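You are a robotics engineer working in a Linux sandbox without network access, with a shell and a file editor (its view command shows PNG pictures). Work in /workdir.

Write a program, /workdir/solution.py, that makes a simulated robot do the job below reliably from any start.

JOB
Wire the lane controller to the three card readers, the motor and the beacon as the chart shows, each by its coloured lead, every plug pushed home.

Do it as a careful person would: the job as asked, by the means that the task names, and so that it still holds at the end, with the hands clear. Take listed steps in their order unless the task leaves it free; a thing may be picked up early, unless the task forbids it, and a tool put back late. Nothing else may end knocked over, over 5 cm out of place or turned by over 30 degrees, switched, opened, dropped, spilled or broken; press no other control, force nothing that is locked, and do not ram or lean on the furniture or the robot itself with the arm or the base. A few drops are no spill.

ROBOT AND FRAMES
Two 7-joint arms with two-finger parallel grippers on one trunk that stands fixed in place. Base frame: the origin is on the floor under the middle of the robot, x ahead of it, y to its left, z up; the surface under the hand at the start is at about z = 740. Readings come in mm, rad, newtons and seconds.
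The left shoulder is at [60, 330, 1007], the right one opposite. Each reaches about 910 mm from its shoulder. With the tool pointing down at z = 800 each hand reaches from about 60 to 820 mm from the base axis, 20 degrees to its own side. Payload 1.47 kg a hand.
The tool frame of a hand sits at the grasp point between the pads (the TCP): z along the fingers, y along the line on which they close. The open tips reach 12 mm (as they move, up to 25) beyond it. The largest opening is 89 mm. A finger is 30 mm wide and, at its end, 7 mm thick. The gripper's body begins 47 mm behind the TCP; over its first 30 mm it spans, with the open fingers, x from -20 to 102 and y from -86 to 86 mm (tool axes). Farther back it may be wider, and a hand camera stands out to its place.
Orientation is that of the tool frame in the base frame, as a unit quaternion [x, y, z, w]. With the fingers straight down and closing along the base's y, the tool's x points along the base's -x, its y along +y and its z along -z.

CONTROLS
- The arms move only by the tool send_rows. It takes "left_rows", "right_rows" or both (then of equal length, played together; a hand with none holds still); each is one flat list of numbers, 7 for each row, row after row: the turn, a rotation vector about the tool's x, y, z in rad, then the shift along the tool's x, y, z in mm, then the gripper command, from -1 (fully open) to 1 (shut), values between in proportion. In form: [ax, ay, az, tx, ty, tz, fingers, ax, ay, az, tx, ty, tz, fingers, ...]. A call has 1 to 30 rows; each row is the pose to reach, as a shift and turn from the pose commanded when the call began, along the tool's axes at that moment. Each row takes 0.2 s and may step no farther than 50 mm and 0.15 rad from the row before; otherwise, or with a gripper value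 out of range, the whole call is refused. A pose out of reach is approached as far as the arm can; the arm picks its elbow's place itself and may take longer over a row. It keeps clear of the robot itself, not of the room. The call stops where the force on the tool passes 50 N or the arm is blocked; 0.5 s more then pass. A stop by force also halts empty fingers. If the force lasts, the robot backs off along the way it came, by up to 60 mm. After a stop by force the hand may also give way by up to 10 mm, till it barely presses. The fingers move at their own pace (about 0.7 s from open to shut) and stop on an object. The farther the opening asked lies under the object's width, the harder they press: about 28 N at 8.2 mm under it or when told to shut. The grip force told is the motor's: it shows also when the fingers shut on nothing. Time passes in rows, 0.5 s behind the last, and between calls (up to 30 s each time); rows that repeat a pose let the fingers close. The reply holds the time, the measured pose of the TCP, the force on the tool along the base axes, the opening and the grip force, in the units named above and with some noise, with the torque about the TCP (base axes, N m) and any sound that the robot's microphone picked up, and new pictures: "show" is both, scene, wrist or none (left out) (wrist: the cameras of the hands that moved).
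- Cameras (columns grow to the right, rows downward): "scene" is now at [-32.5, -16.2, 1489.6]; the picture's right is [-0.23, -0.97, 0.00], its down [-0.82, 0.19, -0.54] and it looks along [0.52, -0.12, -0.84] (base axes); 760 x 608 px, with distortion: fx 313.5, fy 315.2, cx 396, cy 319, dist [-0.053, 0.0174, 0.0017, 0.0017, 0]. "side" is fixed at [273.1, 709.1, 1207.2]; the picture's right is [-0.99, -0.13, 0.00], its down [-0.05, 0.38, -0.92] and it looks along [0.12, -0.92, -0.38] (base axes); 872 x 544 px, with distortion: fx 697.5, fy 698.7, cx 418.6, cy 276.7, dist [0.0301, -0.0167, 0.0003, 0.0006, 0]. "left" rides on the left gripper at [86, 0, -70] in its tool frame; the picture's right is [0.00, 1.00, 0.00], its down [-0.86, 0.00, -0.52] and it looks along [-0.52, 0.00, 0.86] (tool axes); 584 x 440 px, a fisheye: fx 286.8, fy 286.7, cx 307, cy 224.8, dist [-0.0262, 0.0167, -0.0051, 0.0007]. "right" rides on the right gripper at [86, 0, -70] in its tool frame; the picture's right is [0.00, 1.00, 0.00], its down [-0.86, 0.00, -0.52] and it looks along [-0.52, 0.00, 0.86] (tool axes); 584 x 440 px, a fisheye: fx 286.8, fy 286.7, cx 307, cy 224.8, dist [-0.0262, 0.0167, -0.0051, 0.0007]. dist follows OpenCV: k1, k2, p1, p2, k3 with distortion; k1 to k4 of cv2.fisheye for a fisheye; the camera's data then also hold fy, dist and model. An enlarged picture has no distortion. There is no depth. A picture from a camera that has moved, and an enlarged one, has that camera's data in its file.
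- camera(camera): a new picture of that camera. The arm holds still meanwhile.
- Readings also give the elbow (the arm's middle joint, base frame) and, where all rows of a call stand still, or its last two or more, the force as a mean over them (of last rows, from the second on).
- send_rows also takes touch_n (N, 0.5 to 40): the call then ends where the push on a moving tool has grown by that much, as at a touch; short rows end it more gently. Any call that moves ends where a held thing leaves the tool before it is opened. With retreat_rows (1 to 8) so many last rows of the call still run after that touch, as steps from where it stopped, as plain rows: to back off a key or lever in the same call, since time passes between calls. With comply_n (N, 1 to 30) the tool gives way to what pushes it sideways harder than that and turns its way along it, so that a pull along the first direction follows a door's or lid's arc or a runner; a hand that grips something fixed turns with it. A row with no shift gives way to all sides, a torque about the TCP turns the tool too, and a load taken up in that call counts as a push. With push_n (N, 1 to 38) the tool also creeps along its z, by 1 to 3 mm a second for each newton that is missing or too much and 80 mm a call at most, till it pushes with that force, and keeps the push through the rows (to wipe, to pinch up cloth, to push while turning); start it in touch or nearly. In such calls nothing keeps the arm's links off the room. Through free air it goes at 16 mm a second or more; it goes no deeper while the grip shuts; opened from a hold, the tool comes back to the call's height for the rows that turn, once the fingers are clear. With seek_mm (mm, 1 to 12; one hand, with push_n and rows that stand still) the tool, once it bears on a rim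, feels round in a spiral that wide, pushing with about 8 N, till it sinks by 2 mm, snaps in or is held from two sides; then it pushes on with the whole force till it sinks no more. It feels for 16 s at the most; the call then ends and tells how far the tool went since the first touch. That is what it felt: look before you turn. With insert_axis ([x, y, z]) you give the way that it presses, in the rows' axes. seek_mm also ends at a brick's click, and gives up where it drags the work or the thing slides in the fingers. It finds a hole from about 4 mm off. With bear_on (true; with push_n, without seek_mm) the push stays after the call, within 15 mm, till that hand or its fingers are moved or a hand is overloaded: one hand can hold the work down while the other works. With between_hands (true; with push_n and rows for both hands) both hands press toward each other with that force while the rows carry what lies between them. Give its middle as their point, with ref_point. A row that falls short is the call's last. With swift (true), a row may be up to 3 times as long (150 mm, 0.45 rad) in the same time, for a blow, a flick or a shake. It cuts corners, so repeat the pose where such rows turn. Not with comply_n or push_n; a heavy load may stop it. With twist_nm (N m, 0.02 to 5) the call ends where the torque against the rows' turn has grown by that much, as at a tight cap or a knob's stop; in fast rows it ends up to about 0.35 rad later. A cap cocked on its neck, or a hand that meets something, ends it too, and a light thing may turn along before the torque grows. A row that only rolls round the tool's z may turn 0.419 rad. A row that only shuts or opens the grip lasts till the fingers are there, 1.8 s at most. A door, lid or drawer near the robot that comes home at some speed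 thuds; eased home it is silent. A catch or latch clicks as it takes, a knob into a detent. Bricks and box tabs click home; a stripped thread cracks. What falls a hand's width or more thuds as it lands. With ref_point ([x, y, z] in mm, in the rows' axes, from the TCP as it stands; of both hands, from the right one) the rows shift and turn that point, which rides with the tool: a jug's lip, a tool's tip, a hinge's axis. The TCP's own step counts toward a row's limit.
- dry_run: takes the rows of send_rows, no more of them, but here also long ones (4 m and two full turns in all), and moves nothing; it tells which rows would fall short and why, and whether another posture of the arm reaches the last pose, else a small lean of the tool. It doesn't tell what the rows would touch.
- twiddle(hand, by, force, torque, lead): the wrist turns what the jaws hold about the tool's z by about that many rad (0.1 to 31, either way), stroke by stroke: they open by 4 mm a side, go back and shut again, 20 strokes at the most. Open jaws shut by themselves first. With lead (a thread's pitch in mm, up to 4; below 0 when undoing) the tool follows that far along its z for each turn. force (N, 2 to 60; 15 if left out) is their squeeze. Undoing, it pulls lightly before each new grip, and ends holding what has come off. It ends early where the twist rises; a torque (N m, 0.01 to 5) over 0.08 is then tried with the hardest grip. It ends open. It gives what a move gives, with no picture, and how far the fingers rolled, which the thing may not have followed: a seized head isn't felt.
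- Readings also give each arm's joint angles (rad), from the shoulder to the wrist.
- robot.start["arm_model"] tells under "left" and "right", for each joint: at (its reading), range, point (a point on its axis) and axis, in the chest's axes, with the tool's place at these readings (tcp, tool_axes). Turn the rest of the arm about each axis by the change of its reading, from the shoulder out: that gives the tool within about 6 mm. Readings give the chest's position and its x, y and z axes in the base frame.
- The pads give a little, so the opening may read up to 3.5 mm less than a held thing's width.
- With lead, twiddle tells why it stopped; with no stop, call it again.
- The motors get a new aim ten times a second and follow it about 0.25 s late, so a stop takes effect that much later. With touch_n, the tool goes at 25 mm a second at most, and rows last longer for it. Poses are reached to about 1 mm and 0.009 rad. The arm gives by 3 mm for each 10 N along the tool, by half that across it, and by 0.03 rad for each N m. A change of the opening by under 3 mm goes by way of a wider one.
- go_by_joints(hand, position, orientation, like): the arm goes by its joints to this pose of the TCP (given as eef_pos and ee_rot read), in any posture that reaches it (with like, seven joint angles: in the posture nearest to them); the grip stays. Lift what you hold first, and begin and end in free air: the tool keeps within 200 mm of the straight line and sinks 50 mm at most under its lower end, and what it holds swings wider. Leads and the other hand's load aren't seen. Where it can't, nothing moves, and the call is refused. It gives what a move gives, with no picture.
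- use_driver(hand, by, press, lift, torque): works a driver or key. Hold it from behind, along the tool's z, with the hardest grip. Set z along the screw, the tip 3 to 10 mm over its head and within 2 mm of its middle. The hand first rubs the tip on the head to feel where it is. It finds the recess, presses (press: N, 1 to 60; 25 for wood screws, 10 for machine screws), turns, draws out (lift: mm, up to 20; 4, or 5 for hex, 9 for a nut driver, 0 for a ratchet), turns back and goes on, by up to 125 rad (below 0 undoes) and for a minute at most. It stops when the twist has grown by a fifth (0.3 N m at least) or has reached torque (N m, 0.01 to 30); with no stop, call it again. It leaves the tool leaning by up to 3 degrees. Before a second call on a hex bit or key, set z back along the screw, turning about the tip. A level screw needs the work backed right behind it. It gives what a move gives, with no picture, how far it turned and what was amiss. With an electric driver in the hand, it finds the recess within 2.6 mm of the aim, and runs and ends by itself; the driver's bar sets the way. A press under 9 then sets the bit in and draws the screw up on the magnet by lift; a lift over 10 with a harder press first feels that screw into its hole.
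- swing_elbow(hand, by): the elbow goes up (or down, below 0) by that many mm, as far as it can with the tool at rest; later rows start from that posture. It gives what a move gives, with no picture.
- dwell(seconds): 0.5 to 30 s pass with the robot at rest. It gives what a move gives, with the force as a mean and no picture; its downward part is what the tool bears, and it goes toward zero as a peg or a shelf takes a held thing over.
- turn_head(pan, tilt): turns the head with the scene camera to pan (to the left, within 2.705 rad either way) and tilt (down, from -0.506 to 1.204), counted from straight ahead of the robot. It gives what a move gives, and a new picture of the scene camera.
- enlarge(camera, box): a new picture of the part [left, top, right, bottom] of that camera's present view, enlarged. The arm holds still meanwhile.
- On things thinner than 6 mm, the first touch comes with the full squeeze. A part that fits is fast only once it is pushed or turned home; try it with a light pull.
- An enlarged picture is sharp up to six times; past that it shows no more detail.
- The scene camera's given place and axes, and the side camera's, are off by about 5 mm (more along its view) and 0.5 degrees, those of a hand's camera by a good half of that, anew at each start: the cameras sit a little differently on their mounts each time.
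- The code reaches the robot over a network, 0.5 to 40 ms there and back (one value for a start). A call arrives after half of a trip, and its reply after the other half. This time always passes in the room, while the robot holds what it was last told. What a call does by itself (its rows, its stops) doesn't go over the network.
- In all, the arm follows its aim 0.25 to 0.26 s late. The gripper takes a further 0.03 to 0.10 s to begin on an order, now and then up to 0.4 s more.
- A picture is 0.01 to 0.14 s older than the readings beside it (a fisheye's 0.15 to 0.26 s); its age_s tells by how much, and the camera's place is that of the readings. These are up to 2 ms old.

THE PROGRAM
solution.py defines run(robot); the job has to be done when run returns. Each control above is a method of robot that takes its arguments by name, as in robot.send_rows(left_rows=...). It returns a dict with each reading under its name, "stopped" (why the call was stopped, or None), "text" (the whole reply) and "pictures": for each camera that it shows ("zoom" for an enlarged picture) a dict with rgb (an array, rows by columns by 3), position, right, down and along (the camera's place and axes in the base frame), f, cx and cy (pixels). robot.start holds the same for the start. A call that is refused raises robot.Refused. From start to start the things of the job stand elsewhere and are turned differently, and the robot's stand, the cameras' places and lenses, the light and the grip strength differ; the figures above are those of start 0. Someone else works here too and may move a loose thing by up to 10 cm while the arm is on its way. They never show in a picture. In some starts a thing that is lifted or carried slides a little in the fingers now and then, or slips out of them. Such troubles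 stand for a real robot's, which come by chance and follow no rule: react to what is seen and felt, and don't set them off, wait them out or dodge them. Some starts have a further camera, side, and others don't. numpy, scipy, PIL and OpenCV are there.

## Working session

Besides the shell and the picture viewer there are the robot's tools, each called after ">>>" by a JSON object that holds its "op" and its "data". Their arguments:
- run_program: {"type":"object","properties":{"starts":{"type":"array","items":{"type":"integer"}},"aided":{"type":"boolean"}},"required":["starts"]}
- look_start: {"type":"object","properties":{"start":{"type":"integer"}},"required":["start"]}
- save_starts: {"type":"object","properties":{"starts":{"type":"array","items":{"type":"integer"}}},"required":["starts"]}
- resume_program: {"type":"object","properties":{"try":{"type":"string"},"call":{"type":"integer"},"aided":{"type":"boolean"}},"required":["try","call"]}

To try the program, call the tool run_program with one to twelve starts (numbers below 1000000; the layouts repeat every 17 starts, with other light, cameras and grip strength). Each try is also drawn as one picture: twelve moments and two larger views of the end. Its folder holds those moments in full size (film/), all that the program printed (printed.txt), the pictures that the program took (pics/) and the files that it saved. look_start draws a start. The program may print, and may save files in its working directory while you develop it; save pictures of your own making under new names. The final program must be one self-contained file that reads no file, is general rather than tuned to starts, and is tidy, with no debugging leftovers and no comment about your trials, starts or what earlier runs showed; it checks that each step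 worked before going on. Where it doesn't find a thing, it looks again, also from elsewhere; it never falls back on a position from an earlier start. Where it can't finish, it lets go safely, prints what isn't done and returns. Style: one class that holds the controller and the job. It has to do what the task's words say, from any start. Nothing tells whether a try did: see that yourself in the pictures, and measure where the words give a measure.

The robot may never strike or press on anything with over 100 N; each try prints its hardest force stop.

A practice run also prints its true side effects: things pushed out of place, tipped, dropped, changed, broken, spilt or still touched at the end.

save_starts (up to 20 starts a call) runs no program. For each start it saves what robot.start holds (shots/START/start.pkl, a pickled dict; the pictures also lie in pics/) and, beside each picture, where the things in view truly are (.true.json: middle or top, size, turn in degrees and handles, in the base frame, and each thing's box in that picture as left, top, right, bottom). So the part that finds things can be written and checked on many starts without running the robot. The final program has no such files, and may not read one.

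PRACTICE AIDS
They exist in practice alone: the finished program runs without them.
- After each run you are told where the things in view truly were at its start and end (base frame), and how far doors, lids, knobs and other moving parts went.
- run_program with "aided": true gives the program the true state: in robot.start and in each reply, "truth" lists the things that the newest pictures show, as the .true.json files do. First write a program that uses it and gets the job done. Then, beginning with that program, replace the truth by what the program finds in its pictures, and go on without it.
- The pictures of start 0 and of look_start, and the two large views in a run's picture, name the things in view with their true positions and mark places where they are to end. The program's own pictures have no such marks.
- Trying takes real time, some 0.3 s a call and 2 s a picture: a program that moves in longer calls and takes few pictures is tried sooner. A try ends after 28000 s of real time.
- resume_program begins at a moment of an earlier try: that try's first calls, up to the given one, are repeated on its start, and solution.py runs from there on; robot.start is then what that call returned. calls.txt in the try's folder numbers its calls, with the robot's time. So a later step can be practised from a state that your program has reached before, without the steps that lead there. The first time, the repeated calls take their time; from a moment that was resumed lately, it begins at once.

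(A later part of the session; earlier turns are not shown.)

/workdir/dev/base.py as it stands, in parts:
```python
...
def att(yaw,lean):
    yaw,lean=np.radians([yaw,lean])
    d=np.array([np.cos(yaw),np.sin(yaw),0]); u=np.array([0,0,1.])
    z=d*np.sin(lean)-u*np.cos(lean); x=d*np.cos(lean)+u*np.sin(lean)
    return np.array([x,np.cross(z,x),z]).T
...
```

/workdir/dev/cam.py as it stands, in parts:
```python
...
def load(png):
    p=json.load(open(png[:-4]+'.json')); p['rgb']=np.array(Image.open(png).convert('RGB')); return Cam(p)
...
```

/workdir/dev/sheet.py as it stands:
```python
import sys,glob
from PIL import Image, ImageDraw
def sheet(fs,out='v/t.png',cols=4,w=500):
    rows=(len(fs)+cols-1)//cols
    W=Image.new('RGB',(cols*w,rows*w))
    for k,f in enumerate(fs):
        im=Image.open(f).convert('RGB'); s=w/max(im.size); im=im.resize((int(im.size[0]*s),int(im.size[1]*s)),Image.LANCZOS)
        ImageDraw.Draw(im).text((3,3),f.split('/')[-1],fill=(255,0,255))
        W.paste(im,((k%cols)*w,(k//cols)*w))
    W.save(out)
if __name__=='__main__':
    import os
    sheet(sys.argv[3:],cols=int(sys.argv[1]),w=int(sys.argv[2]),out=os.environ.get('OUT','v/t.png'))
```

View /workdir/v/t.png

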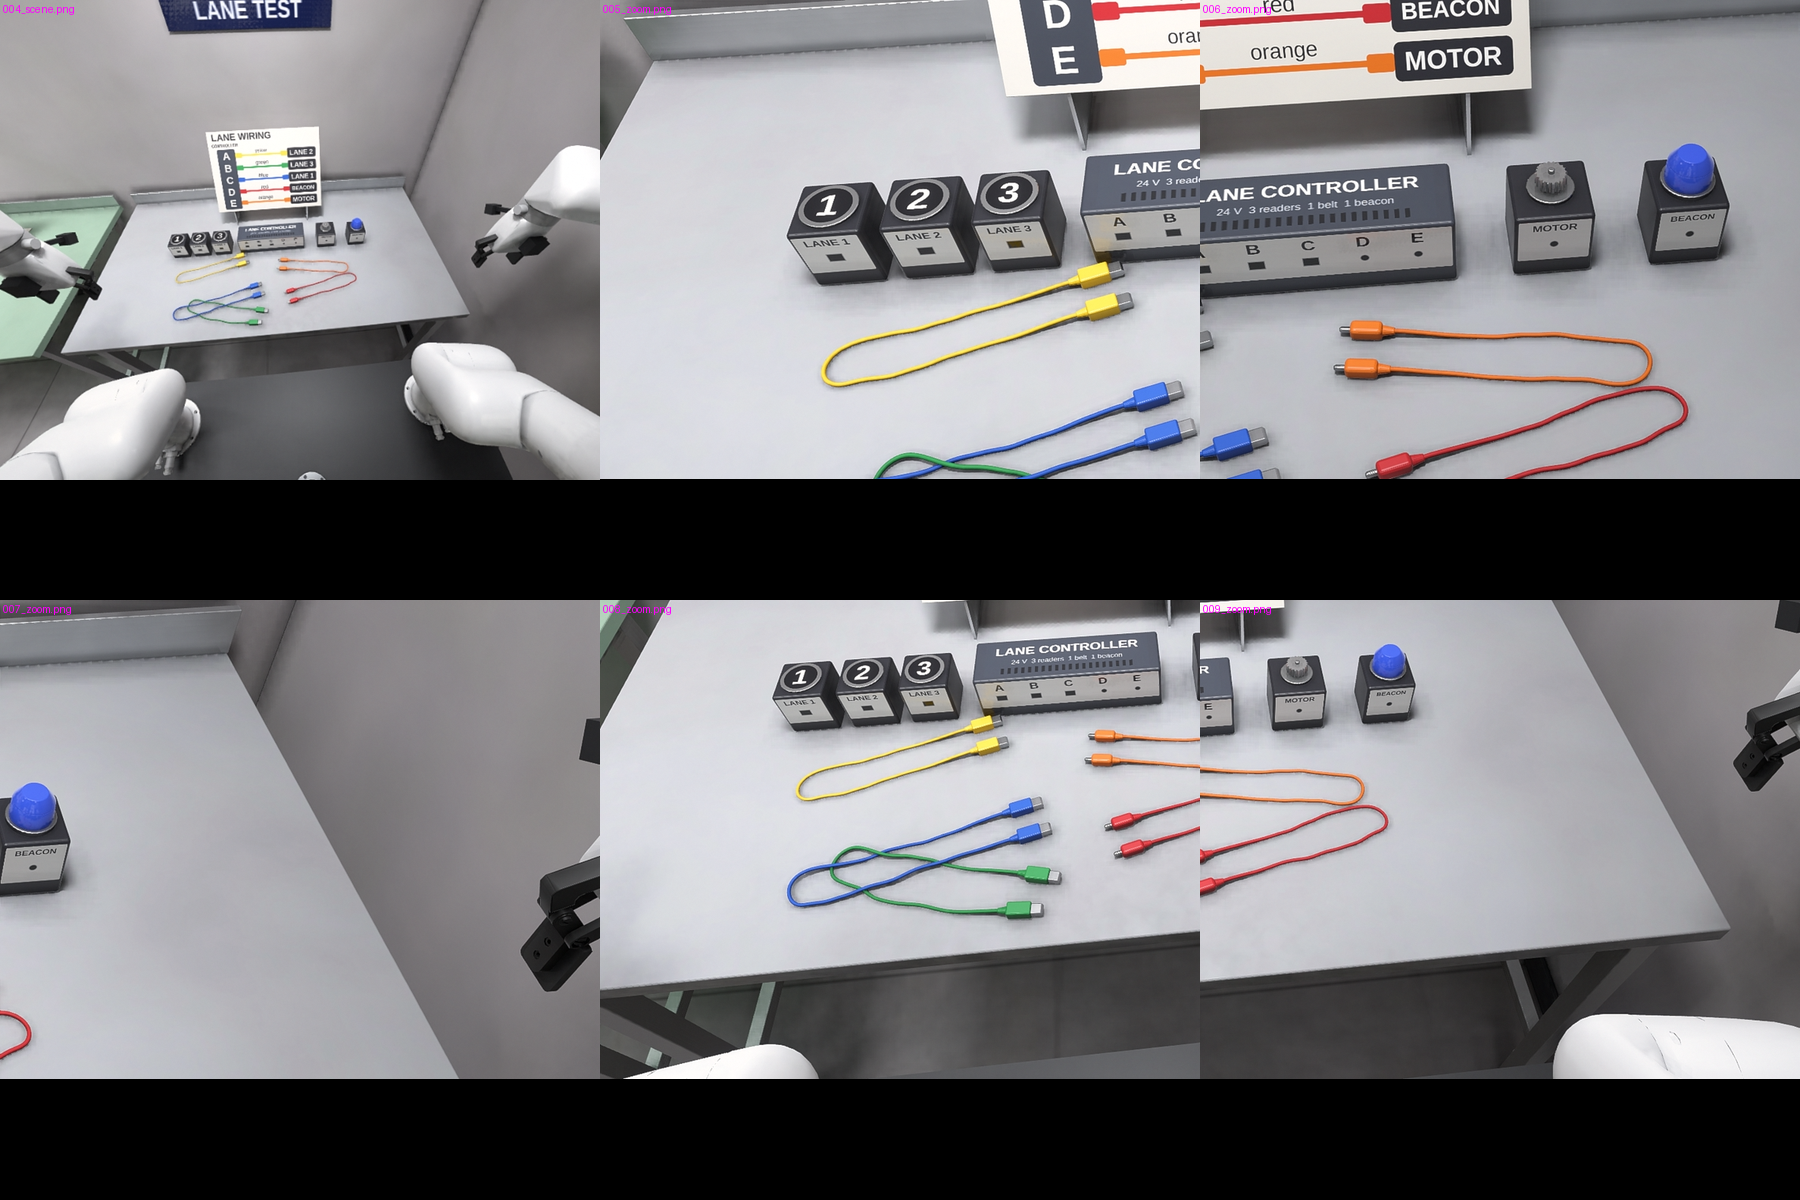

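```bash
cd /workdir; mkdir -p src; cat > src/a_head.py <<'E'
"""Wires the lane controller to the readers, the motor and the beacon as the chart shows.

Lengths are in mm and angles in rad. A hand pose is [x, y, z, yaw, lean, roll]: at zero angles the
fingers point down and close along y; lean tips them toward the heading yaw, and roll turns the
hand about that heading. A plug pose is [x, y, z, yaw, pitch, roll] of the middle of its body.
"""
from itertools import combinations, product
from types import SimpleNamespace as Record

import cv2
import numpy as np
from scipy.optimize import least_squares, linear_sum_assignment
from scipy.spatial.transform import Rotation

HANDS = ("left", "right")
SIDE = {"left": 1, "right": -1}
UP = np.array([0.0, 0.0, 1.0])
TABLE = 740.0
FULL_OPENING = 88.7

SOCKET_COUNT = 10
SOCKET_HEIGHT = 40.0
HOLES = {"flat": (13.4, 9.4), "round": (6.8, 6.8)}
HUES = {"red": 358, "orange": 22, "yellow": 50, "green": 138, "blue": 222}


class Trouble(Exception):
    """A step didn't work out."""


def unit(vector):
    return vector / np.linalg.norm(vector, axis=-1, keepdims=True)


def wrap(angle):
    return (angle + np.pi) % (2 * np.pi) - np.pi


def heading(yaw):
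    return np.array([np.cos(yaw), np.sin(yaw), 0.0])


def tool_axes(pose):
    """The tool's axes, as columns, at a hand pose."""
    yaw, lean, roll = pose[3:]
    return Rotation.from_euler("ZXY", [yaw, roll + np.pi, lean]).as_matrix()


def project(view, points):
    """Where points of the base frame lie in an enlarged picture."""
    local = (points - view.place) @ view.axes
    return view.centre + view.f * local[..., :2] / np.maximum(local[..., 2:], 1e-3)


def drop(view, points, height):
    """Moves points along their lines of sight to a height."""
    rays = points - view.place
    return view.place + rays * (height - view.place[2]) / rays[..., 2:]


def lattice(corner, right, down, columns, rows):
    """A plane grid of points, as an array of rows by columns by 3."""
    return corner + np.arange(columns)[:, None] * right + np.arange(rows)[:, None, None] * down


def sample(view, image, points, outside=0.0):
    """The values of an image of that view at a grid of points."""
    pixels = project(view, points).astype(np.float32)
    return cv2.remap(image, pixels, None, cv2.INTER_LINEAR, borderValue=(outside,) * 4)


def blobs(mask):
    """Yields the columns and rows of each connected part of a mask, unless it meets the border."""
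    count, labels, stats, _ = cv2.connectedComponentsWithStats(mask.astype(np.uint8))
    for label in range(1, count):
        left, top, width, height, area = stats[label]
        if area > 5 and 0 < left < mask.shape[1] - width and 0 < top < mask.shape[0] - height:
            rows, columns = np.nonzero(labels[top:top + height, left:left + width] == label)
            yield np.column_stack([columns + left, rows + top])


E
cat > src/b_motion.py <<'E'
class Wirer:
    """Controls the robot and does the job."""

    def __init__(self, robot):
        self.robot = robot
        self.reading = robot.start
        self.opening = dict.fromkeys(HANDS, FULL_OPENING)
        self.lenses = dict(robot.start["pictures"])
        self.mounts = {camera: np.zeros(6) for camera in ("scene", *HANDS)}
        self.shoulders = {hand: np.add(robot.start["chest position"], robot.start["arm_model"][hand]["point"][0])
                          for hand in HANDS}
        self.eyes = {}
        for hand in HANDS:
            place, axes = self.tool(hand)
            lens = self.lenses[hand]
            self.eyes[hand] = ((lens["position"] - place) @ axes, axes.T @ self.axes_of(lens))
        self.parked = set()
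        self.sockets = []
        self.row_yaw = 0.0

    # ---- Moving

    def call(self, control, **arguments):
        """Uses a control of the robot and keeps its readings."""
        reply = getattr(self.robot, control)(**arguments)
        self.reading = {**self.reading, **reply}
        return reply

    def tool(self, hand):
        """The measured place and axes of a tool."""
        return (np.array(self.reading[f"{hand}_eef_pos"], float),
                Rotation.from_quat(self.reading[f"{hand}_ee_rot"]).as_matrix())

    def bearing(self, hand, place):
        """The heading from a shoulder to a place; the wrist turns half a turn either way from it."""
        way = place[:2] - self.shoulders[hand][:2]
        return np.arctan2(way[1], way[0])

    def unwound(self, hand, pose):
        """The same pose with its yaw within the wrist's range."""
        pose = np.array(pose, float)
        bearing = self.bearing(hand, pose)
        pose[3] = bearing + wrap(pose[3] - bearing)
        return pose

    def pose(self, hand):
        """The measured pose of a hand."""
        place, axes = self.tool(hand)
        yaw, roll, lean = Rotation.from_matrix(axes * [1, -1, -1]).as_euler("ZXY")
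        return self.unwound(hand, [*place, yaw, -lean, roll])

    def reaches(self, hand, pose):
        """Whether a pose is well within the reach of an arm and the range of its wrist."""
        along = tool_axes(pose)[:, 2]
        way = pose[:3] - 247 * along - self.shoulders[hand]
        stretch = np.hypot(way @ along, np.linalg.norm(np.cross(way, along)) - 76)
        return 170 < stretch < 632 and abs(wrap(pose[3] - self.bearing(hand, pose))) < 2.85

    def rows(self, hand, poses):
        """The rows that lead from the measured pose through some poses."""
        place, axes = self.tool(hand)
        fingers = 1 - 2 * self.opening[hand] / FULL_OPENING
        rows = [[*Rotation.from_matrix(axes.T @ tool_axes(pose)).as_rotvec(), *((pose[:3] - place) @ axes), fingers]
                for pose in poses]
        return {f"{hand}_rows": np.ravel(rows).tolist()}

    def move(self, hand, *goals, step=35.0, turn=0.12, rest=2, **options):
        """Moves a hand along straight lines through some poses. False if it was stopped."""
        self.parked.discard(hand)
        path = [self.pose(hand)]
        for goal in goals:
            change = self.unwound(hand, goal) - path[-1]
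            count = int(max(np.linalg.norm(change[:3]) / step, np.abs(change[3:]).sum() / turn)) + 1
            path.extend(path[-1] + np.outer(np.arange(1, count + 1) / count, change))
        path = path[1:] + path[-1:] * rest
        for part in np.array_split(path, -(-len(path) // 22)):
            if self.call("send_rows", **self.rows(hand, part), **options)["stopped"]:
                return False
        return True

    def travel(self, hand, pose):
        """Takes an empty hand through free air to a pose, in a plain posture of the arm."""
        self.parked.discard(hand)
        pose = self.unwound(hand, pose)
        bearing = self.bearing(hand, pose)
        self.call("go_by_joints", hand=hand, position=pose[:3].tolist(),
                  orientation=Rotation.from_matrix(tool_axes(pose)).as_quat().tolist(),
                  like=[-SIDE[hand] * bearing, 0.0, 0.0, 2.2, 0.0, 0.6, bearing - pose[3]])

    def park(self, hand):
        """Takes an empty hand to its own side, out of the scene camera's view of the table."""
        if hand not in self.parked:
            self.travel(hand, [300, SIDE[hand] * 500, TABLE + 280, 0, 0, 0])
            self.parked.add(hand)

E
cat > src/c_look.py <<'E'
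    # ---- Looking

    @staticmethod
    def axes_of(picture):
        return Rotation.from_matrix(np.transpose([picture[name] for name in ("right", "down", "along")])).as_matrix()

    def view_of(self, camera, picture, mount=None):
        """An enlarged picture with its camera's data, corrected for the way that camera is mounted."""
        mount = self.mounts[camera] if mount is None else mount
        axes = self.axes_of(picture)
        return Record(camera=camera, picture=picture, rgb=picture["rgb"], f=picture["f"],
                      centre=np.array([picture["cx"], picture["cy"]]) - 0.5,
                      place=picture["position"] + axes @ mount[:3],
                      axes=axes @ Rotation.from_rotvec(mount[3:]).as_matrix())

    def look(self, camera, points):
        """Takes an enlarged picture that just holds some points."""
        lens = self.lenses[camera]
        if camera in HANDS:
            place, axes = self.tool(camera)
            place, axes = place + axes @ self.eyes[camera][0], axes @ self.eyes[camera][1]
        else:
            place, axes = lens["position"], self.axes_of(lens)
        local = (np.reshape(points, (-1, 3)) - place) @ axes
        off_axis = np.arccos(unit(local)[:, 2:])
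        radius = off_axis if lens.get("model") == "fisheye" else np.tan(off_axis)
        radius = radius * (1 + lens.get("dist", [0])[0] * radius ** 2)
        pixels = [lens["cx"], lens["cy"]] + lens["f"] * radius * unit(local[:, :2] + 1e-9)
        size = np.array(lens["rgb"].shape[1::-1])
        low = np.clip(pixels.min(axis=0), 0, size - 40)
        high = np.clip(pixels.max(axis=0), low + 40, size)
        reply = self.call("enlarge", camera=camera, box=[int(edge) for edge in (*low, *high)])
        return self.view_of(camera, reply["pictures"]["zoom"])

    def turn_head(self, target):
        way = target - self.lenses["scene"]["position"]
        reply = self.call("turn_head", pan=float(np.arctan2(way[1], way[0])),
                          tilt=float(np.arctan2(-way[2], np.hypot(way[0], way[1]))))
        self.lenses["scene"] = reply["pictures"]["scene"]

    @property
    def row_axes(self):
        """The ways into the sockets, along their row to the left, and up, as rows."""
        return np.array([heading(self.row_yaw), heading(self.row_yaw + np.pi / 2), UP])

    def around(self, point, depths, sides, heights):
        """The corners of a block, given in the axes of the socket row from a point."""
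        return point + np.array(list(product(depths, sides, heights))) @ self.row_axes

    # ---- Sockets

    def face_picture(self, view, middle, width, height, grain):
        """The upright plane through a point as seen from the front: its points and their grey values."""
        _, left, _ = self.row_axes
        points = lattice(middle + left * width / 2 + UP * height / 2, -grain * left, -grain * UP,
                         int(width / grain), int(height / grain))
        return points, sample(view, view.rgb.mean(axis=2, dtype=np.float32), points)

    def find_holes(self, view, middle, width, height):
        """The solid dark spots of a socket's size on an even, light ground near an upright plane."""
        grain = 0.35
        points, grey = self.face_picture(view, middle, width, height, grain)
        grey = cv2.GaussianBlur(grey, (0, 0), 1.0)
        ground = cv2.morphologyEx(grey, cv2.MORPH_CLOSE, np.ones((52, 52), np.uint8))
        holes = []
        for blob in blobs(grey < 0.68 * ground):
            low, high = blob.min(axis=0) - 11, blob.max(axis=0) + 12
            if not 90 < len(blob) < 2200 or low.min() < 0 or (high > grey.shape[::-1]).any():
                continue
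            patch = grey[low[1]:high[1], low[0]:high[0]]
            rim = np.concatenate([patch[0], patch[-1], patch[:, 0], patch[:, -1]])
            light, dark = np.median(rim), np.percentile(grey[blob[:, 1], blob[:, 0]], 30)
            spot = max(blobs(patch < (light + dark) / 2), key=len, default=None)
            if spot is None or dark > 0.65 * light or np.percentile(rim, 10) < (light + dark) / 2:
                continue
            extent = (np.ptp(spot, axis=0) + 1) * grain
            kind = min(HOLES, key=lambda name: np.abs(np.log(extent / HOLES[name])).max())
            solid = len(spot) > 0.93 * cv2.contourArea(cv2.convexHull(spot))
            if solid and np.abs(np.log(extent / HOLES[kind])).max() < 0.35:
                place = points[spot[:, 1] + low[1], spot[:, 0] + low[0]].mean(axis=0)
                holes.append(Record(kind=kind, place=place, view=view, pixel=project(view, place)))
        return holes

    def line_up(self, holes):
        """Groups the holes that stand in one line into sockets, from left to right."""
        places = np.array([drop(hole.view, hole.place, TABLE + SOCKET_HEIGHT) for hole in holes])
        best = []
        for one, other in combinations(places, 2):
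            if abs(one[1] - other[1]) > 100 + abs(one[0] - other[0]):
                members = np.flatnonzero(np.abs((places - one) @ np.cross(unit(other - one), UP)) < 5)
                best = max(best, members, key=len)
        sockets = []
        for index in sorted(best, key=lambda member: -places[member, 1]):
            if not sockets or np.linalg.norm(sockets[-1].place - places[index]) > 15:
                sockets.append(Record(kind=holes[index].kind, place=places[index], sightings=[]))
            sockets[-1].sightings.append(holes[index])
        return sockets

    def find_sockets(self):
        """Finds the row of sockets with the scene camera; looks closer and wider if some are missing."""
        holes = []
        for depths, sides, span in (([650], [350, -70, -490], 250),
                                    ([550, 750], [560, 280, 0, -280, -560], 170),
                                    ([400, 620, 840], [700, 420, 140, -140, -420, -700], 170)):
            for depth, side in product(depths, sides):
                middle = np.array([depth, side, TABLE + SOCKET_HEIGHT])
                if len(depths) > 1:
                    self.turn_head(middle)
                view = self.look("scene", self.around(middle, [-140, 140], [-span, span], [0]))
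                holes += self.find_holes(view, middle, 2.6 * span, 440)
            self.sockets = self.line_up(holes)
            if len(self.sockets) == SOCKET_COUNT:
                self.fit_row()
                return
        raise Trouble(f"{len(self.sockets)} sockets were found instead of {SOCKET_COUNT}")

    def fit_row(self):
        places = np.array([socket.place for socket in self.sockets])
        self.row_yaw = -np.arctan(np.polyfit(places[:, 1], places[:, 0], 1)[0])
        self.row_middle = places.mean(axis=0)

    def sight_sockets(self, hand, aim, yaw, lean, slope, distance):
        """Looks at the sockets round a point with a hand's camera, from a given direction."""
        pose = np.array([0, 0, 0, self.row_yaw + yaw, lean, 0])
        sight = heading(pose[3]) * np.sin(slope) - UP * np.cos(slope)
        pose[:3] = aim - distance * sight - tool_axes(pose) @ self.eyes[hand][0]
        if not self.reaches(hand, pose):
            return
        if hand in self.parked:
            self.travel(hand, pose + [0, 0, 50, 0, 0, 0])
        self.move(hand, pose, rest=3)
        view = self.look(hand, self.around(aim, [0], [-125, 125], [-30, 35]))
        for hole in self.find_holes(view, aim, 360, 80):
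            for socket in self.sockets:
                miss = self.row_axes @ (hole.place - socket.place)
                if hole.kind == socket.kind and abs(miss[1]) < 20 and abs(miss[2]) < 22:
                    socket.sightings.append(hole)

    def adjust(self):
        """Fits the sockets' places and the cameras' mounts to all sightings together."""
        cameras = list(self.mounts)
        doubt = np.ravel([[5, 5, 8, 0.009, 0.009, 0.009]] + [[2.5, 2.5, 4, 0.005, 0.005, 0.005]] * 2)
        sightings = [(index, hole) for index, socket in enumerate(self.sockets) for hole in socket.sightings]
        views = {id(hole.view): hole.view for _, hole in sightings}
        rough = np.ravel([socket.place for socket in self.sockets])

        def misses(values):
            mounts, places = dict(zip(cameras, values[:18].reshape(3, 6))), values[18:].reshape(-1, 3)
            moved = {key: self.view_of(view.camera, view.picture, mounts[view.camera]) for key, view in views.items()}
            pixels = [project(moved[id(hole.view)], places[index]) - hole.pixel for index, hole in sightings]
            return np.concatenate([np.ravel(pixels) / 0.4, values[:18] / doubt, (values[18:] - rough) / 30])

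        fit = least_squares(misses, np.concatenate([np.zeros(18), rough]), loss="soft_l1", f_scale=2.0, x_scale="jac")
        self.mounts = dict(zip(cameras, fit.x[:18].reshape(3, 6)))
        for socket, place in zip(self.sockets, fit.x[18:].reshape(-1, 3)):
            socket.place = place
        self.fit_row()
        return fit

    def measure_sockets(self):
        """Measures the sockets with both hands' cameras, which calibrates all three cameras as well."""
        for hand in HANDS:
            row = [socket.place for socket in self.sockets[::SIDE[hand]]]
            outer, inner = (row[0] + row[2]) / 2, row[4]
            for aim, yaw, lean, slope, distance in ((outer, 0.3, 0.55, 0.62, 230), (outer, -0.45, 0.85, 0.85, 235),
                                                    (inner, -0.75, 0.5, 0.58, 200), (inner, -0.1, 0.85, 0.8, 230),
                                                    (inner, 0.35, 0.5, 0.55, 190)):
                self.sight_sockets(hand, aim, SIDE[hand] * yaw, lean, slope, distance)
            self.move(hand, self.pose(hand) + [-30, 0, 70, 0, 0, 0], rest=0)
            self.park(hand)
        return self.adjust()

E
cat > src/z_test1.py <<'E'
def run(robot):
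    import pickle
    np.set_printoptions(precision=2,suppress=True,linewidth=200)
    w=Wirer(robot)
    for h in HANDS: w.park(h)
    w.turn_head(np.array([620,-60,TABLE+30.]))
    w.find_sockets()
    rough=np.array([s.place for s in w.sockets])
    w.look('scene',w.around(w.row_middle,[130,260],[-280,280],[30,350]))
    for s in (250,-250): w.look('scene',w.around(w.row_middle,[-370,0],[s-290,s+290],[-35]))
    fit=w.measure_sockets()
    for s,r in zip(w.sockets,rough): print(s.kind,s.place,r-s.place,[h.view.camera[0] for h in s.sightings])
    print({k:v*[1,1,1,57,57,57] for k,v in w.mounts.items()})
    w.robot=None
    pickle.dump(w.__dict__,open('state.pkl','wb'))
    print('rms',np.sqrt(np.mean(fit.fun**2)),'yaw',w.row_yaw)
E
cat src/a_head.py src/b_motion.py src/c_look.py src/z_test1.py > solution.py
cat > dev/off.py <<'E'
import sys,json,pickle,glob,numpy as np,cv2
sys.path.insert(0,'/workdir')
from PIL import Image
import solution as S
np.set_printoptions(precision=2,suppress=True,linewidth=200)
def pic(png):
    p=json.load(open(png[:-4]+'.json')); p['rgb']=np.array(Image.open(png).convert('RGB')); p['position']=np.array(p['position']); return p
class Fake:
    def __init__(s,n): s.start=pickle.load(open(f'/workdir/shots/{n if n<37 else n%17}/start.pkl','rb'))
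def wirer(n=0): return S.Wirer(Fake(n))
E
python3 - <<'E'
import sys; sys.path.insert(0,'dev')
from off import *
from base import att
print(S.tool_axes([0,0,0,.5,.3,0])-att(np.degrees(.5),np.degrees(.3)))
print(S.tool_axes([0,0,0,0,.0,0.3]))
for n in (1,2):
    w=wirer(n)
    w.reading=dict(w.reading); w.reading['left_ee_rot']=S.Rotation.from_matrix(S.tool_axes([0,0,0,.5,.3,-.2])).as_quat(); print(w.pose('left'), w.eyes['left'])
    holes=[]
    for k,y in zip((5,6,7),(350,-70,-490)):
        v=w.view_of('scene',pic(f'runs/008_start{n}/pics/00{k}_zoom.png'))
        hs=w.find_holes(v,np.array([650,y,780.]),650,440); holes+=hs
        for h in hs: print(k,h.kind,S.drop(v,h.place,780))
    print([(s.kind,s.place) for s in w.line_up(holes)])
E
```

```text
[[-0. -0.  0.]
 [-0.  0. -0.]
 [-0.  0.  0.]]
[[ 1.    0.    0.  ]
 [ 0.   -0.96  0.3 ]
 [ 0.   -0.3  -0.96]]
[ 419.   196.7 1022.2    0.5    0.3   -0.2] (array([ 85.7,   0.4, -69.8]), array([[ 0.  , -0.86, -0.52],
       [ 1.  ,  0.  , -0.  ],
       [ 0.  , -0.52,  0.86]]))
5 flat [720.04 207.96 780.  ]
5 flat [720.36 127.34 780.  ]
5 flat [719.68 288.57 780.  ]
6 round [ 776.97 -138.09  780.  ]
6 round [ 777.07 -147.52  780.  ]
6 round [ 777.06 -157.18  780.  ]
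6 round [776.86 -99.9  780.  ]
6 round [ 776.8 -119.   780. ]
6 flat [720.77  28.72 780.  ]
6 flat [720.88 -17.53 780.  ]
6 flat [721.11 -63.94 780.  ]
6 round [ 722.   -275.13  780.  ]
6 flat [720.2 127.4 780. ]
6 round [ 721.28 -110.19  780.  ]
6 round [ 721.48 -156.48  780.  ]
7 round [ 744.42 -389.75  780.  ]
7 round [ 722.08 -275.08  780.  ]
7 round [ 722.65 -395.75  780.  ]
[('flat', array([719.68, 288.57, 780.  ])), ('flat', array([720.04, 207.96, 780.  ])), ('flat', array([720.2, 127.4, 780. ])), ('flat', array([720.77,  28.72, 780.  ])), ('flat', array([720.88, -17.53, 780.  ])), ('flat', array([721.11, -63.94, 780.  ])), ('round', array([ 721.28, -110.19,  780.  ])), ('round', array([ 721.48, -156.48,  780.  ])), ('round', array([ 722.08, -275.08,  780.  ])), ('round', array([ 722.65, -395.75,  780.  ]))]
[ 448.5  360.2 1049.8    0.5    0.3   -0.2] (array([ 85.7,  -0.2, -69.6]), array([[ 0.  , -0.86, -0.52],
       [ 1.  ,  0.  ,  0.  ],
       [ 0.  , -0.52,  0.86]]))
5 flat [620.86 435.33 780.  ]
5 flat [621.   355.22 780.  ]
5 flat [621.13 275.14 780.  ]
5 flat [621.16 177.24 780.  ]
5 flat [621.16 131.23 780.  ]
6 flat [621.17 131.3  780.  ]
6 flat [621.18  85.29 780.  ]
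6 round [ 621.55 -243.34  780.  ]
6 round [621.3  39.4 780. ]
6 round [621.31  -6.48 780.  ]
6 round [ 621.44 -124.03  780.  ]
7 round [ 621.54 -243.34  780.  ]
[('flat', array([620.86, 435.33, 780.  ])), ('flat', array([621.  , 355.22, 780.  ])), ('flat', array([621.13, 275.14, 780.  ])), ('flat', array([621.16, 177.24, 780.  ])), ('flat', array([621.17, 131.3 , 780.  ])), ('flat', array([621.18,  85.29, 780.  ])), ('round', array([621.3,  39.4, 780. ])), ('round', array([621.31,  -6.48, 780.  ])), ('round', array([ 621.44, -124.03,  780.  ])), ('round', array([ 621.54, -243.34,  780.  ]))]
```

```bash
cd /workdir; python3 - <<'E'
s=open('src/c_look.py').read()
a=s.index('        best = []\n'); b=s.index('    def find_sockets')
s=s[:a]+'''        best = []
        for one, other in combinations(places, 2):
            if abs(one[1] - other[1]) < 100 + abs(one[0] - other[0]):
                continue
            members = np.flatnonzero(np.abs((places - one) @ np.cross(unit(other - one), UP)) < 5)
            sockets = []
            for index in sorted(members, key=lambda member: -places[member, 1]):
                if not sockets or np.linalg.norm(sockets[-1].place - places[index]) > 30:
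                    sockets.append(Record(kind=holes[index].kind, place=places[index], sightings=[]))
                sockets[-1].sightings.append(holes[index])
            best = max(best, sockets, key=len)
        return best

'''+s[b:]
open('src/c_look.py','w').write(s)
E
cat src/a_head.py src/b_motion.py src/c_look.py src/z_test1.py > solution.py
```

```text
(no output)
```

>>> {"op": "run_program", "data": {"starts": [3,4,5,6]}}

```text
start 3: the program ran to its end; ended at 72 s after 35 calls; force stops 0; side effects: none; picture: runs/009_start3/film.png
truly, at the start (base frame, mm): yellow lead middle [596.0, 38.0, 743.0]; yellow plug middle [600.0, -103.0, 747.0], turned -151.0 degrees; yellow plug middle [635.0, -84.0, 747.0], turned -151.0 degrees; green lead middle [452.0, 238.0, 743.0]; green plug middle [452.0, 98.0, 747.0], turned -172.0 degrees; green plug middle [491.0, 104.0, 747.0], turned -172.0 degrees; blue lead middle [552.0, 148.0, 743.0]; blue plug middle [527.0, -7.0, 747.0], turned 178.0 degrees; blue plug middle [567.0, -8.0, 747.0], turned 178.0 degrees; red lead middle [482.0, -255.0, 743.0]; red plug middle [490.0, -118.0, 747.0], turned -12.0 degrees; red plug middle [529.0, -126.0, 747.0], turned -12.0 degrees; orange lead middle [616.0, -335.0, 743.0]; orange plug middle [559.0, -210.0, 747.0], turned 16.0 degrees; orange plug middle [598.0, -199.0, 747.0], turned 16.0 degrees
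truly, at the end (base frame, mm): yellow lead middle [596.0, 38.0, 743.0]; yellow plug middle [600.0, -103.0, 747.0], turned -151.0 degrees; yellow plug middle [635.0, -84.0, 747.0], turned -151.0 degrees; green lead middle [452.0, 238.0, 743.0]; green plug middle [452.0, 98.0, 747.0], turned -172.0 degrees; green plug middle [491.0, 104.0, 747.0], turned -172.0 degrees; blue lead middle [552.0, 148.0, 743.0]; blue plug middle [527.0, -7.0, 747.0], turned 178.0 degrees; blue plug middle [567.0, -8.0, 747.0], turned 178.0 degrees; red lead middle [482.0, -255.0, 743.0]; red plug middle [490.0, -118.0, 747.0], turned -12.0 degrees; red plug middle [529.0, -126.0, 747.0], turned -12.0 degrees; orange lead middle [616.0, -335.0, 743.0]; orange plug middle [559.0, -210.0, 747.0], turned 16.0 degrees; orange plug middle [598.0, -199.0, 747.0], turned 16.0 degrees
flat [714.79 280.07 779.68] [ -6.88 -10.09   0.32] ['s', 'l', 'l']
flat [714.59 199.66 779.89] [-7.05 -9.05  0.11] ['s', 'l', 'l']
flat [714.1  119.59 780.39] [-6.77 -8.35 -0.39] ['s', 'l', 'l', 'l']
flat [714.3   21.73 780.35] [-7.27 -7.78 -0.35] ['s', 'l', 'l', 'l', 'r', 'r', 'r']
flat [714.34 -24.4  780.2 ] [-7.51 -7.39 -0.2 ] ['s', 'l', 'l', 'l', 'r', 'r', 'r']
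flat [714.29 -70.47 780.3 ] [-7.55 -6.94 -0.3 ] ['s', 'l', 'l', 'l', 'r', 'r', 'r']
round [ 714.35 -116.47  780.2 ] [-7.85 -6.71 -0.2 ] ['s', 'l', 'l', 'r', 'r', 'r']
round [ 714.1  -162.28  780.47] [-7.82 -6.65 -0.47] ['s', 'l', 'l', 'r', 'r', 'r', 'r', 'r']
round [ 714.48 -280.31  779.88] [-8.62 -6.04  0.12] ['s', 's', 'r', 'r']
round [ 714.45 -400.26  779.86] [-9.01 -5.65  0.14] ['s', 'r', 'r']
{'scene': array([ 0.95, -1.21, -1.61,  0.2 , -0.47, -0.16]), 'left': array([ 0.41, -3.02,  2.47, -0.14,  0.1 ,  0.06]), 'right': array([ 2.32,  1.97,  3.24,  0.18, -0.11, -0.04])}
rms 0.5236929490783107 yaw -0.00030918850117819444

start 4: the program ran to its end; ended at 73 s after 35 calls; force stops 0; side effects: none; picture: runs/009_start4/film.png
truly, at the start (base frame, mm): yellow lead middle [582.0, 287.0, 743.0]; yellow plug middle [535.0, 164.0, 747.0], turned 154.0 degrees; yellow plug middle [571.0, 146.0, 747.0], turned 154.0 degrees; green lead middle [278.0, 52.0, 739.0]; green plug middle [326.0, -79.0, 747.0], turned -152.0 degrees; green plug middle [361.0, -60.0, 747.0], turned -152.0 degrees; blue lead middle [525.0, 130.0, 743.0]; blue plug middle [556.0, 17.0, 747.0], turned 154.0 degrees; blue plug middle [592.0, 0.0, 747.0], turned 154.0 degrees; red lead middle [517.0, -323.0, 743.0]; red plug middle [488.0, -189.0, 747.0], turned 4.0 degrees; red plug middle [528.0, -186.0, 747.0], turned 4.0 degrees; orange lead middle [425.0, -151.0, 743.0]; orange plug middle [411.0, -14.0, 747.0], turned -3.0 degrees; orange plug middle [451.0, -16.0, 747.0], turned -3.0 degrees
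truly, at the end (base frame, mm): yellow lead middle [582.0, 287.0, 743.0]; yellow plug middle [535.0, 164.0, 747.0], turned 154.0 degrees; yellow plug middle [571.0, 146.0, 747.0], turned 154.0 degrees; green lead middle [278.0, 52.0, 739.0]; green plug middle [326.0, -79.0, 747.0], turned -152.0 degrees; green plug middle [361.0, -60.0, 747.0], turned -152.0 degrees; blue lead middle [525.0, 130.0, 743.0]; blue plug middle [556.0, 17.0, 747.0], turned 154.0 degrees; blue plug middle [592.0, 0.0, 747.0], turned 154.0 degrees; red lead middle [517.0, -323.0, 743.0]; red plug middle [488.0, -189.0, 747.0], turned 4.0 degrees; red plug middle [528.0, -186.0, 747.0], turned 4.0 degrees; orange lead middle [425.0, -151.0, 743.0]; orange plug middle [411.0, -14.0, 747.0], turned -3.0 degrees; orange plug middle [451.0, -16.0, 747.0], turned -3.0 degrees
flat [613.97 330.11 781.43] [-8.39 -7.13 -1.43] ['s', 'l', 'l']
flat [614.3  250.36 781.01] [-8.72 -6.   -1.01] ['s', 'l', 'l']
flat [614.78 170.45 780.43] [-9.21 -4.72 -0.43] ['s', 's', 'l', 'l', 'l', 'l']
flat [614.82  72.32 780.37] [-9.22 -3.07 -0.37] ['s', 'l', 'l', 'l', 'r', 'r', 'r']
flat [614.78  26.36 780.42] [-9.21 -2.36 -0.42] ['s', 'l', 'l', 'l', 'r', 'r', 'r']
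flat [614.81 -19.56 780.3 ] [-9.22 -1.58 -0.3 ] ['s', 'l', 'l', 'l', 'r', 'r', 'r']
round [614.87 -65.57 780.23] [-9.28 -1.01 -0.23] ['s', 'l', 'l', 'l', 'r', 'r', 'r', 'r']
round [ 614.9  -111.56  780.16] [-9.33 -0.29 -0.16] ['s', 'l', 'l', 'r', 'r', 'r', 'r', 'r']
round [ 614.78 -229.65  780.28] [-9.18  1.52 -0.28] ['s', 's', 'r', 'r']
round [ 614.71 -349.57  780.31] [-9.19  3.02 -0.31] ['s', 'r', 'r']
{'scene': array([ 2.1 , -1.97, -9.25,  0.31, -0.23,  0.04]), 'left': array([-2.8 , -0.26, -0.73,  0.05,  0.05, -0.2 ]), 'right': array([ 1.37, -0.19, -6.55,  0.  , -0.09,  0.07])}
rms 0.37600831444681504 yaw 0.0009326749958888616

start 5: the program ran to its end; ended at 72 s after 33 calls; force stops 0; side effects: none; picture: runs/009_start5/film.png
truly, at the start (base frame, mm): yellow lead middle [499.0, 94.0, 743.0]; yellow plug middle [539.0, -40.0, 747.0], turned -154.0 degrees; yellow plug middle [575.0, -21.0, 747.0], turned -156.0 degrees; green lead middle [309.0, 163.0, 743.0]; green plug middle [311.0, 24.0, 747.0], turned -171.0 degrees; green plug middle [351.0, 30.0, 747.0], turned -171.0 degrees; blue lead middle [456.0, 191.0, 744.0]; blue plug middle [397.0, 47.0, 747.0], turned 165.0 degrees; blue plug middle [433.0, 36.0, 747.0], turned 171.0 degrees; red lead middle [327.0, -243.0, 743.0]; red plug middle [324.0, -106.0, 747.0], turned -7.0 degrees; red plug middle [364.0, -111.0, 747.0], turned -7.0 degrees; orange lead middle [502.0, -398.0, 743.0]; orange plug middle [502.0, -261.0, 747.0], turned -8.0 degrees; orange plug middle [542.0, -267.0, 747.0], turned -8.0 degrees
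truly, at the end (base frame, mm): yellow lead middle [499.0, 94.0, 743.0]; yellow plug middle [539.0, -40.0, 747.0], turned -154.0 degrees; yellow plug middle [575.0, -21.0, 747.0], turned -156.0 degrees; green lead middle [309.0, 163.0, 743.0]; green plug middle [311.0, 24.0, 747.0], turned -171.0 degrees; green plug middle [351.0, 30.0, 747.0], turned -171.0 degrees; blue lead middle [456.0, 191.0, 744.0]; blue plug middle [397.0, 47.0, 747.0], turned 165.0 degrees; blue plug middle [433.0, 36.0, 747.0], turned 171.0 degrees; red lead middle [327.0, -243.0, 743.0]; red plug middle [324.0, -106.0, 747.0], turned -7.0 degrees; red plug middle [364.0, -111.0, 747.0], turned -7.0 degrees; orange lead middle [502.0, -398.0, 743.0]; orange plug middle [502.0, -261.0, 747.0], turned -8.0 degrees; orange plug middle [542.0, -267.0, 747.0], turned -8.0 degrees
flat [616.08 281.13 779.15] [-16.35   4.78   0.85] ['s', 'l']
flat [615.85 200.71 779.31] [-15.33   5.95   0.69] ['s', 'l']
flat [615.07 120.48 780.08] [-13.71   6.95  -0.08] ['s', 's', 'l', 'l', 'l']
flat [615.39  22.48 779.31] [-13.04   7.86   0.69] ['s', 'l', 'l', 'l', 'r', 'r']
flat [615.31 -23.65 779.37] [-12.51   8.38   0.63] ['s', 'l', 'l', 'l', 'r', 'r']
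flat [615.12 -69.78 779.46] [-11.85   8.95   0.54] ['s', 'l', 'l', 'l', 'r', 'r', 'r']
round [ 614.99 -115.9   779.64] [-11.23   9.41   0.36] ['s', 'l', 'l', 'l', 'r', 'r', 'r', 'r']
round [ 614.83 -162.01  779.95] [-10.66   9.86   0.05] ['s', 'l', 'r', 'r', 'r', 'r']
round [ 614.37 -279.87  780.3 ] [-8.99 10.72 -0.3 ] ['s', 's', 'r', 'r']
round [ 614.07 -399.63  780.76] [-7.39 11.39 -0.76] ['s', 'r', 'r']
{'scene': array([ 3.4 , -2.5 , -1.33,  0.4 ,  0.27,  0.5 ]), 'left': array([-1.83, -2.5 , -6.62,  0.17,  0.16,  0.04]), 'right': array([-0.51, -1.62, -0.16, -0.4 , -0.04, -0.18])}
rms 0.5195434483244233 yaw -0.0027473595013521148

start 6: the program ran to its end; ended at 58 s after 35 calls; force stops 0; side effects: none; picture: runs/009_start6/film.png
truly, at the start (base frame, mm): yellow lead middle [685.0, 290.0, 751.0]; yellow plug middle [641.0, 162.0, 747.0], turned 163.0 degrees; yellow plug middle [680.0, 150.0, 747.0], turned 163.0 degrees; green lead middle [384.0, 303.0, 740.0]; green plug middle [431.0, 172.0, 747.0], turned -152.0 degrees; green plug middle [466.0, 190.0, 747.0], turned -152.0 degrees; blue lead middle [601.0, 261.0, 743.0]; blue plug middle [521.0, 127.0, 747.0], turned 157.0 degrees; blue plug middle [557.0, 111.0, 747.0], turned 157.0 degrees; red lead middle [502.0, -267.0, 743.0]; red plug middle [492.0, -130.0, 747.0], turned -4.0 degrees; red plug middle [532.0, -133.0, 747.0], turned -4.0 degrees; orange lead middle [584.0, -121.0, 743.0]; orange plug middle [592.0, 18.0, 747.0], turned -19.0 degrees; orange plug middle [630.0, 5.0, 747.0], turned -19.0 degrees
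truly, at the end (base frame, mm): yellow lead middle [685.0, 290.0, 751.0]; yellow plug middle [641.0, 162.0, 747.0], turned 163.0 degrees; yellow plug middle [680.0, 150.0, 747.0], turned 163.0 degrees; green lead middle [384.0, 303.0, 740.0]; green plug middle [431.0, 172.0, 747.0], turned -152.0 degrees; green plug middle [466.0, 190.0, 747.0], turned -152.0 degrees; blue lead middle [601.0, 261.0, 743.0]; blue plug middle [521.0, 127.0, 747.0], turned 157.0 degrees; blue plug middle [557.0, 111.0, 747.0], turned 157.0 degrees; red lead middle [502.0, -267.0, 743.0]; red plug middle [492.0, -130.0, 747.0], turned -4.0 degrees; red plug middle [532.0, -133.0, 747.0], turned -4.0 degrees; orange lead middle [584.0, -121.0, 743.0]; orange plug middle [592.0, 18.0, 747.0], turned -19.0 degrees; orange plug middle [630.0, 5.0, 747.0], turned -19.0 degrees
flat [708.64 377.91 785.24] [-2.11 -5.82 -5.24] ['s']
flat [714.66 300.73 779.62] [-7.99 -7.59  0.38] ['s', 'l', 'l']
flat [714.29 220.85 780.02] [-7.97 -6.8  -0.02] ['s', 'l', 'l', 'l']
flat [714.79 122.7  779.59] [-8.8  -5.46  0.41] ['s', 's', 'l', 'l', 'l', 'r', 'r', 'r']
flat [714.8   76.5  779.57] [-8.97 -4.72  0.43] ['s', 'l', 'l', 'l', 'r', 'r', 'r']
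flat [714.76  30.34 779.53] [-9.2  -4.09  0.47] ['s', 'l', 'l', 'l', 'r', 'r', 'r']
round [714.41 -15.57 780.06] [-8.99 -3.51 -0.06] ['s', 'l', 'l', 'r', 'r', 'r', 'r']
round [714.5  -61.49 779.88] [-9.16 -3.02  0.12] ['s', 'l', 'l', 'r', 'r', 'r', 'r', 'r']
round [ 714.85 -179.67  779.52] [-9.99 -1.27  0.48] ['s', 'r', 'r']
round [ 715.08 -299.67  779.26] [-10.66   0.46   0.74] ['s', 's', 'r', 'r']
{'scene': array([-1.23, -1.06, -7.33,  0.26, -0.12, -0.14]), 'left': array([ 1.46,  1.94, -3.6 , -0.01,  0.01, -0.04]), 'right': array([ 2.93,  0.96, -1.03,  0.26, -0.21, -0.48])}
rms 0.6358512261119899 yaw 0.005385127513661449
```

```bash
cd /workdir; ls runs/009_start6 runs/009_start6/pics | grep -v json | tr '\n' ' '; cat runs/009_start6/calls.txt | tr '\n' ';'; python3 dev/sheet.py 5 390 $(ls runs/009_start6/pics/*zoom.png | tail -10) $(ls runs/009_start5/pics/*zoom.png | tail -9)
```

```text
runs/009_start6: calls.txt film film.png pics printed.txt solution.py state.pkl  runs/009_start6/pics: 000_left.png 000_right.png 000_scene.png 000_side.png 004_scene.png 005_zoom.png 006_zoom.png 007_zoom.png 009_zoom.png 010_zoom.png 011_zoom.png 014_zoom.png 017_zoom.png 019_zoom.png 022_zoom.png 024_zoom.png 030_zoom.png 033_zoom.png 035_zoom.png 038_zoom.png 040_zoom.png 1 3.9 s go_by_joints;2 6.6 s go_by_joints;3 7.7 s turn_head;4 7.8 s enlarge;5 8.8 s enlarge;6 15.5 s enlarge;7 15.8 s enlarge;8 15.8 s enlarge;9 15.8 s enlarge;10 18.5 s go_by_joints;11 20.1 s send_rows;12 20.1 s enlarge;13 23.9 s send_rows;14 24.0 s enlarge;15 26.4 s send_rows;16 26.4 s enlarge;17 29.4 s send_rows;18 29.4 s enlarge;19 31.9 s send_rows;20 31.9 s enlarge;21 33.3 s send_rows;22 37.1 s go_by_joints;23 40.3 s go_by_joints;24 41.8 s send_rows;25 41.8 s enlarge;26 46.0 s send_rows;27 46.0 s enlarge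;28 48.4 s send_rows;29 48.4 s enlarge;30 51.4 s send_rows;31 51.4 s enlarge;32 54.0 s send_rows;33 54.0 s enlarge;34 55.3 s send_rows;35 58.2 s go_by_joints;
```

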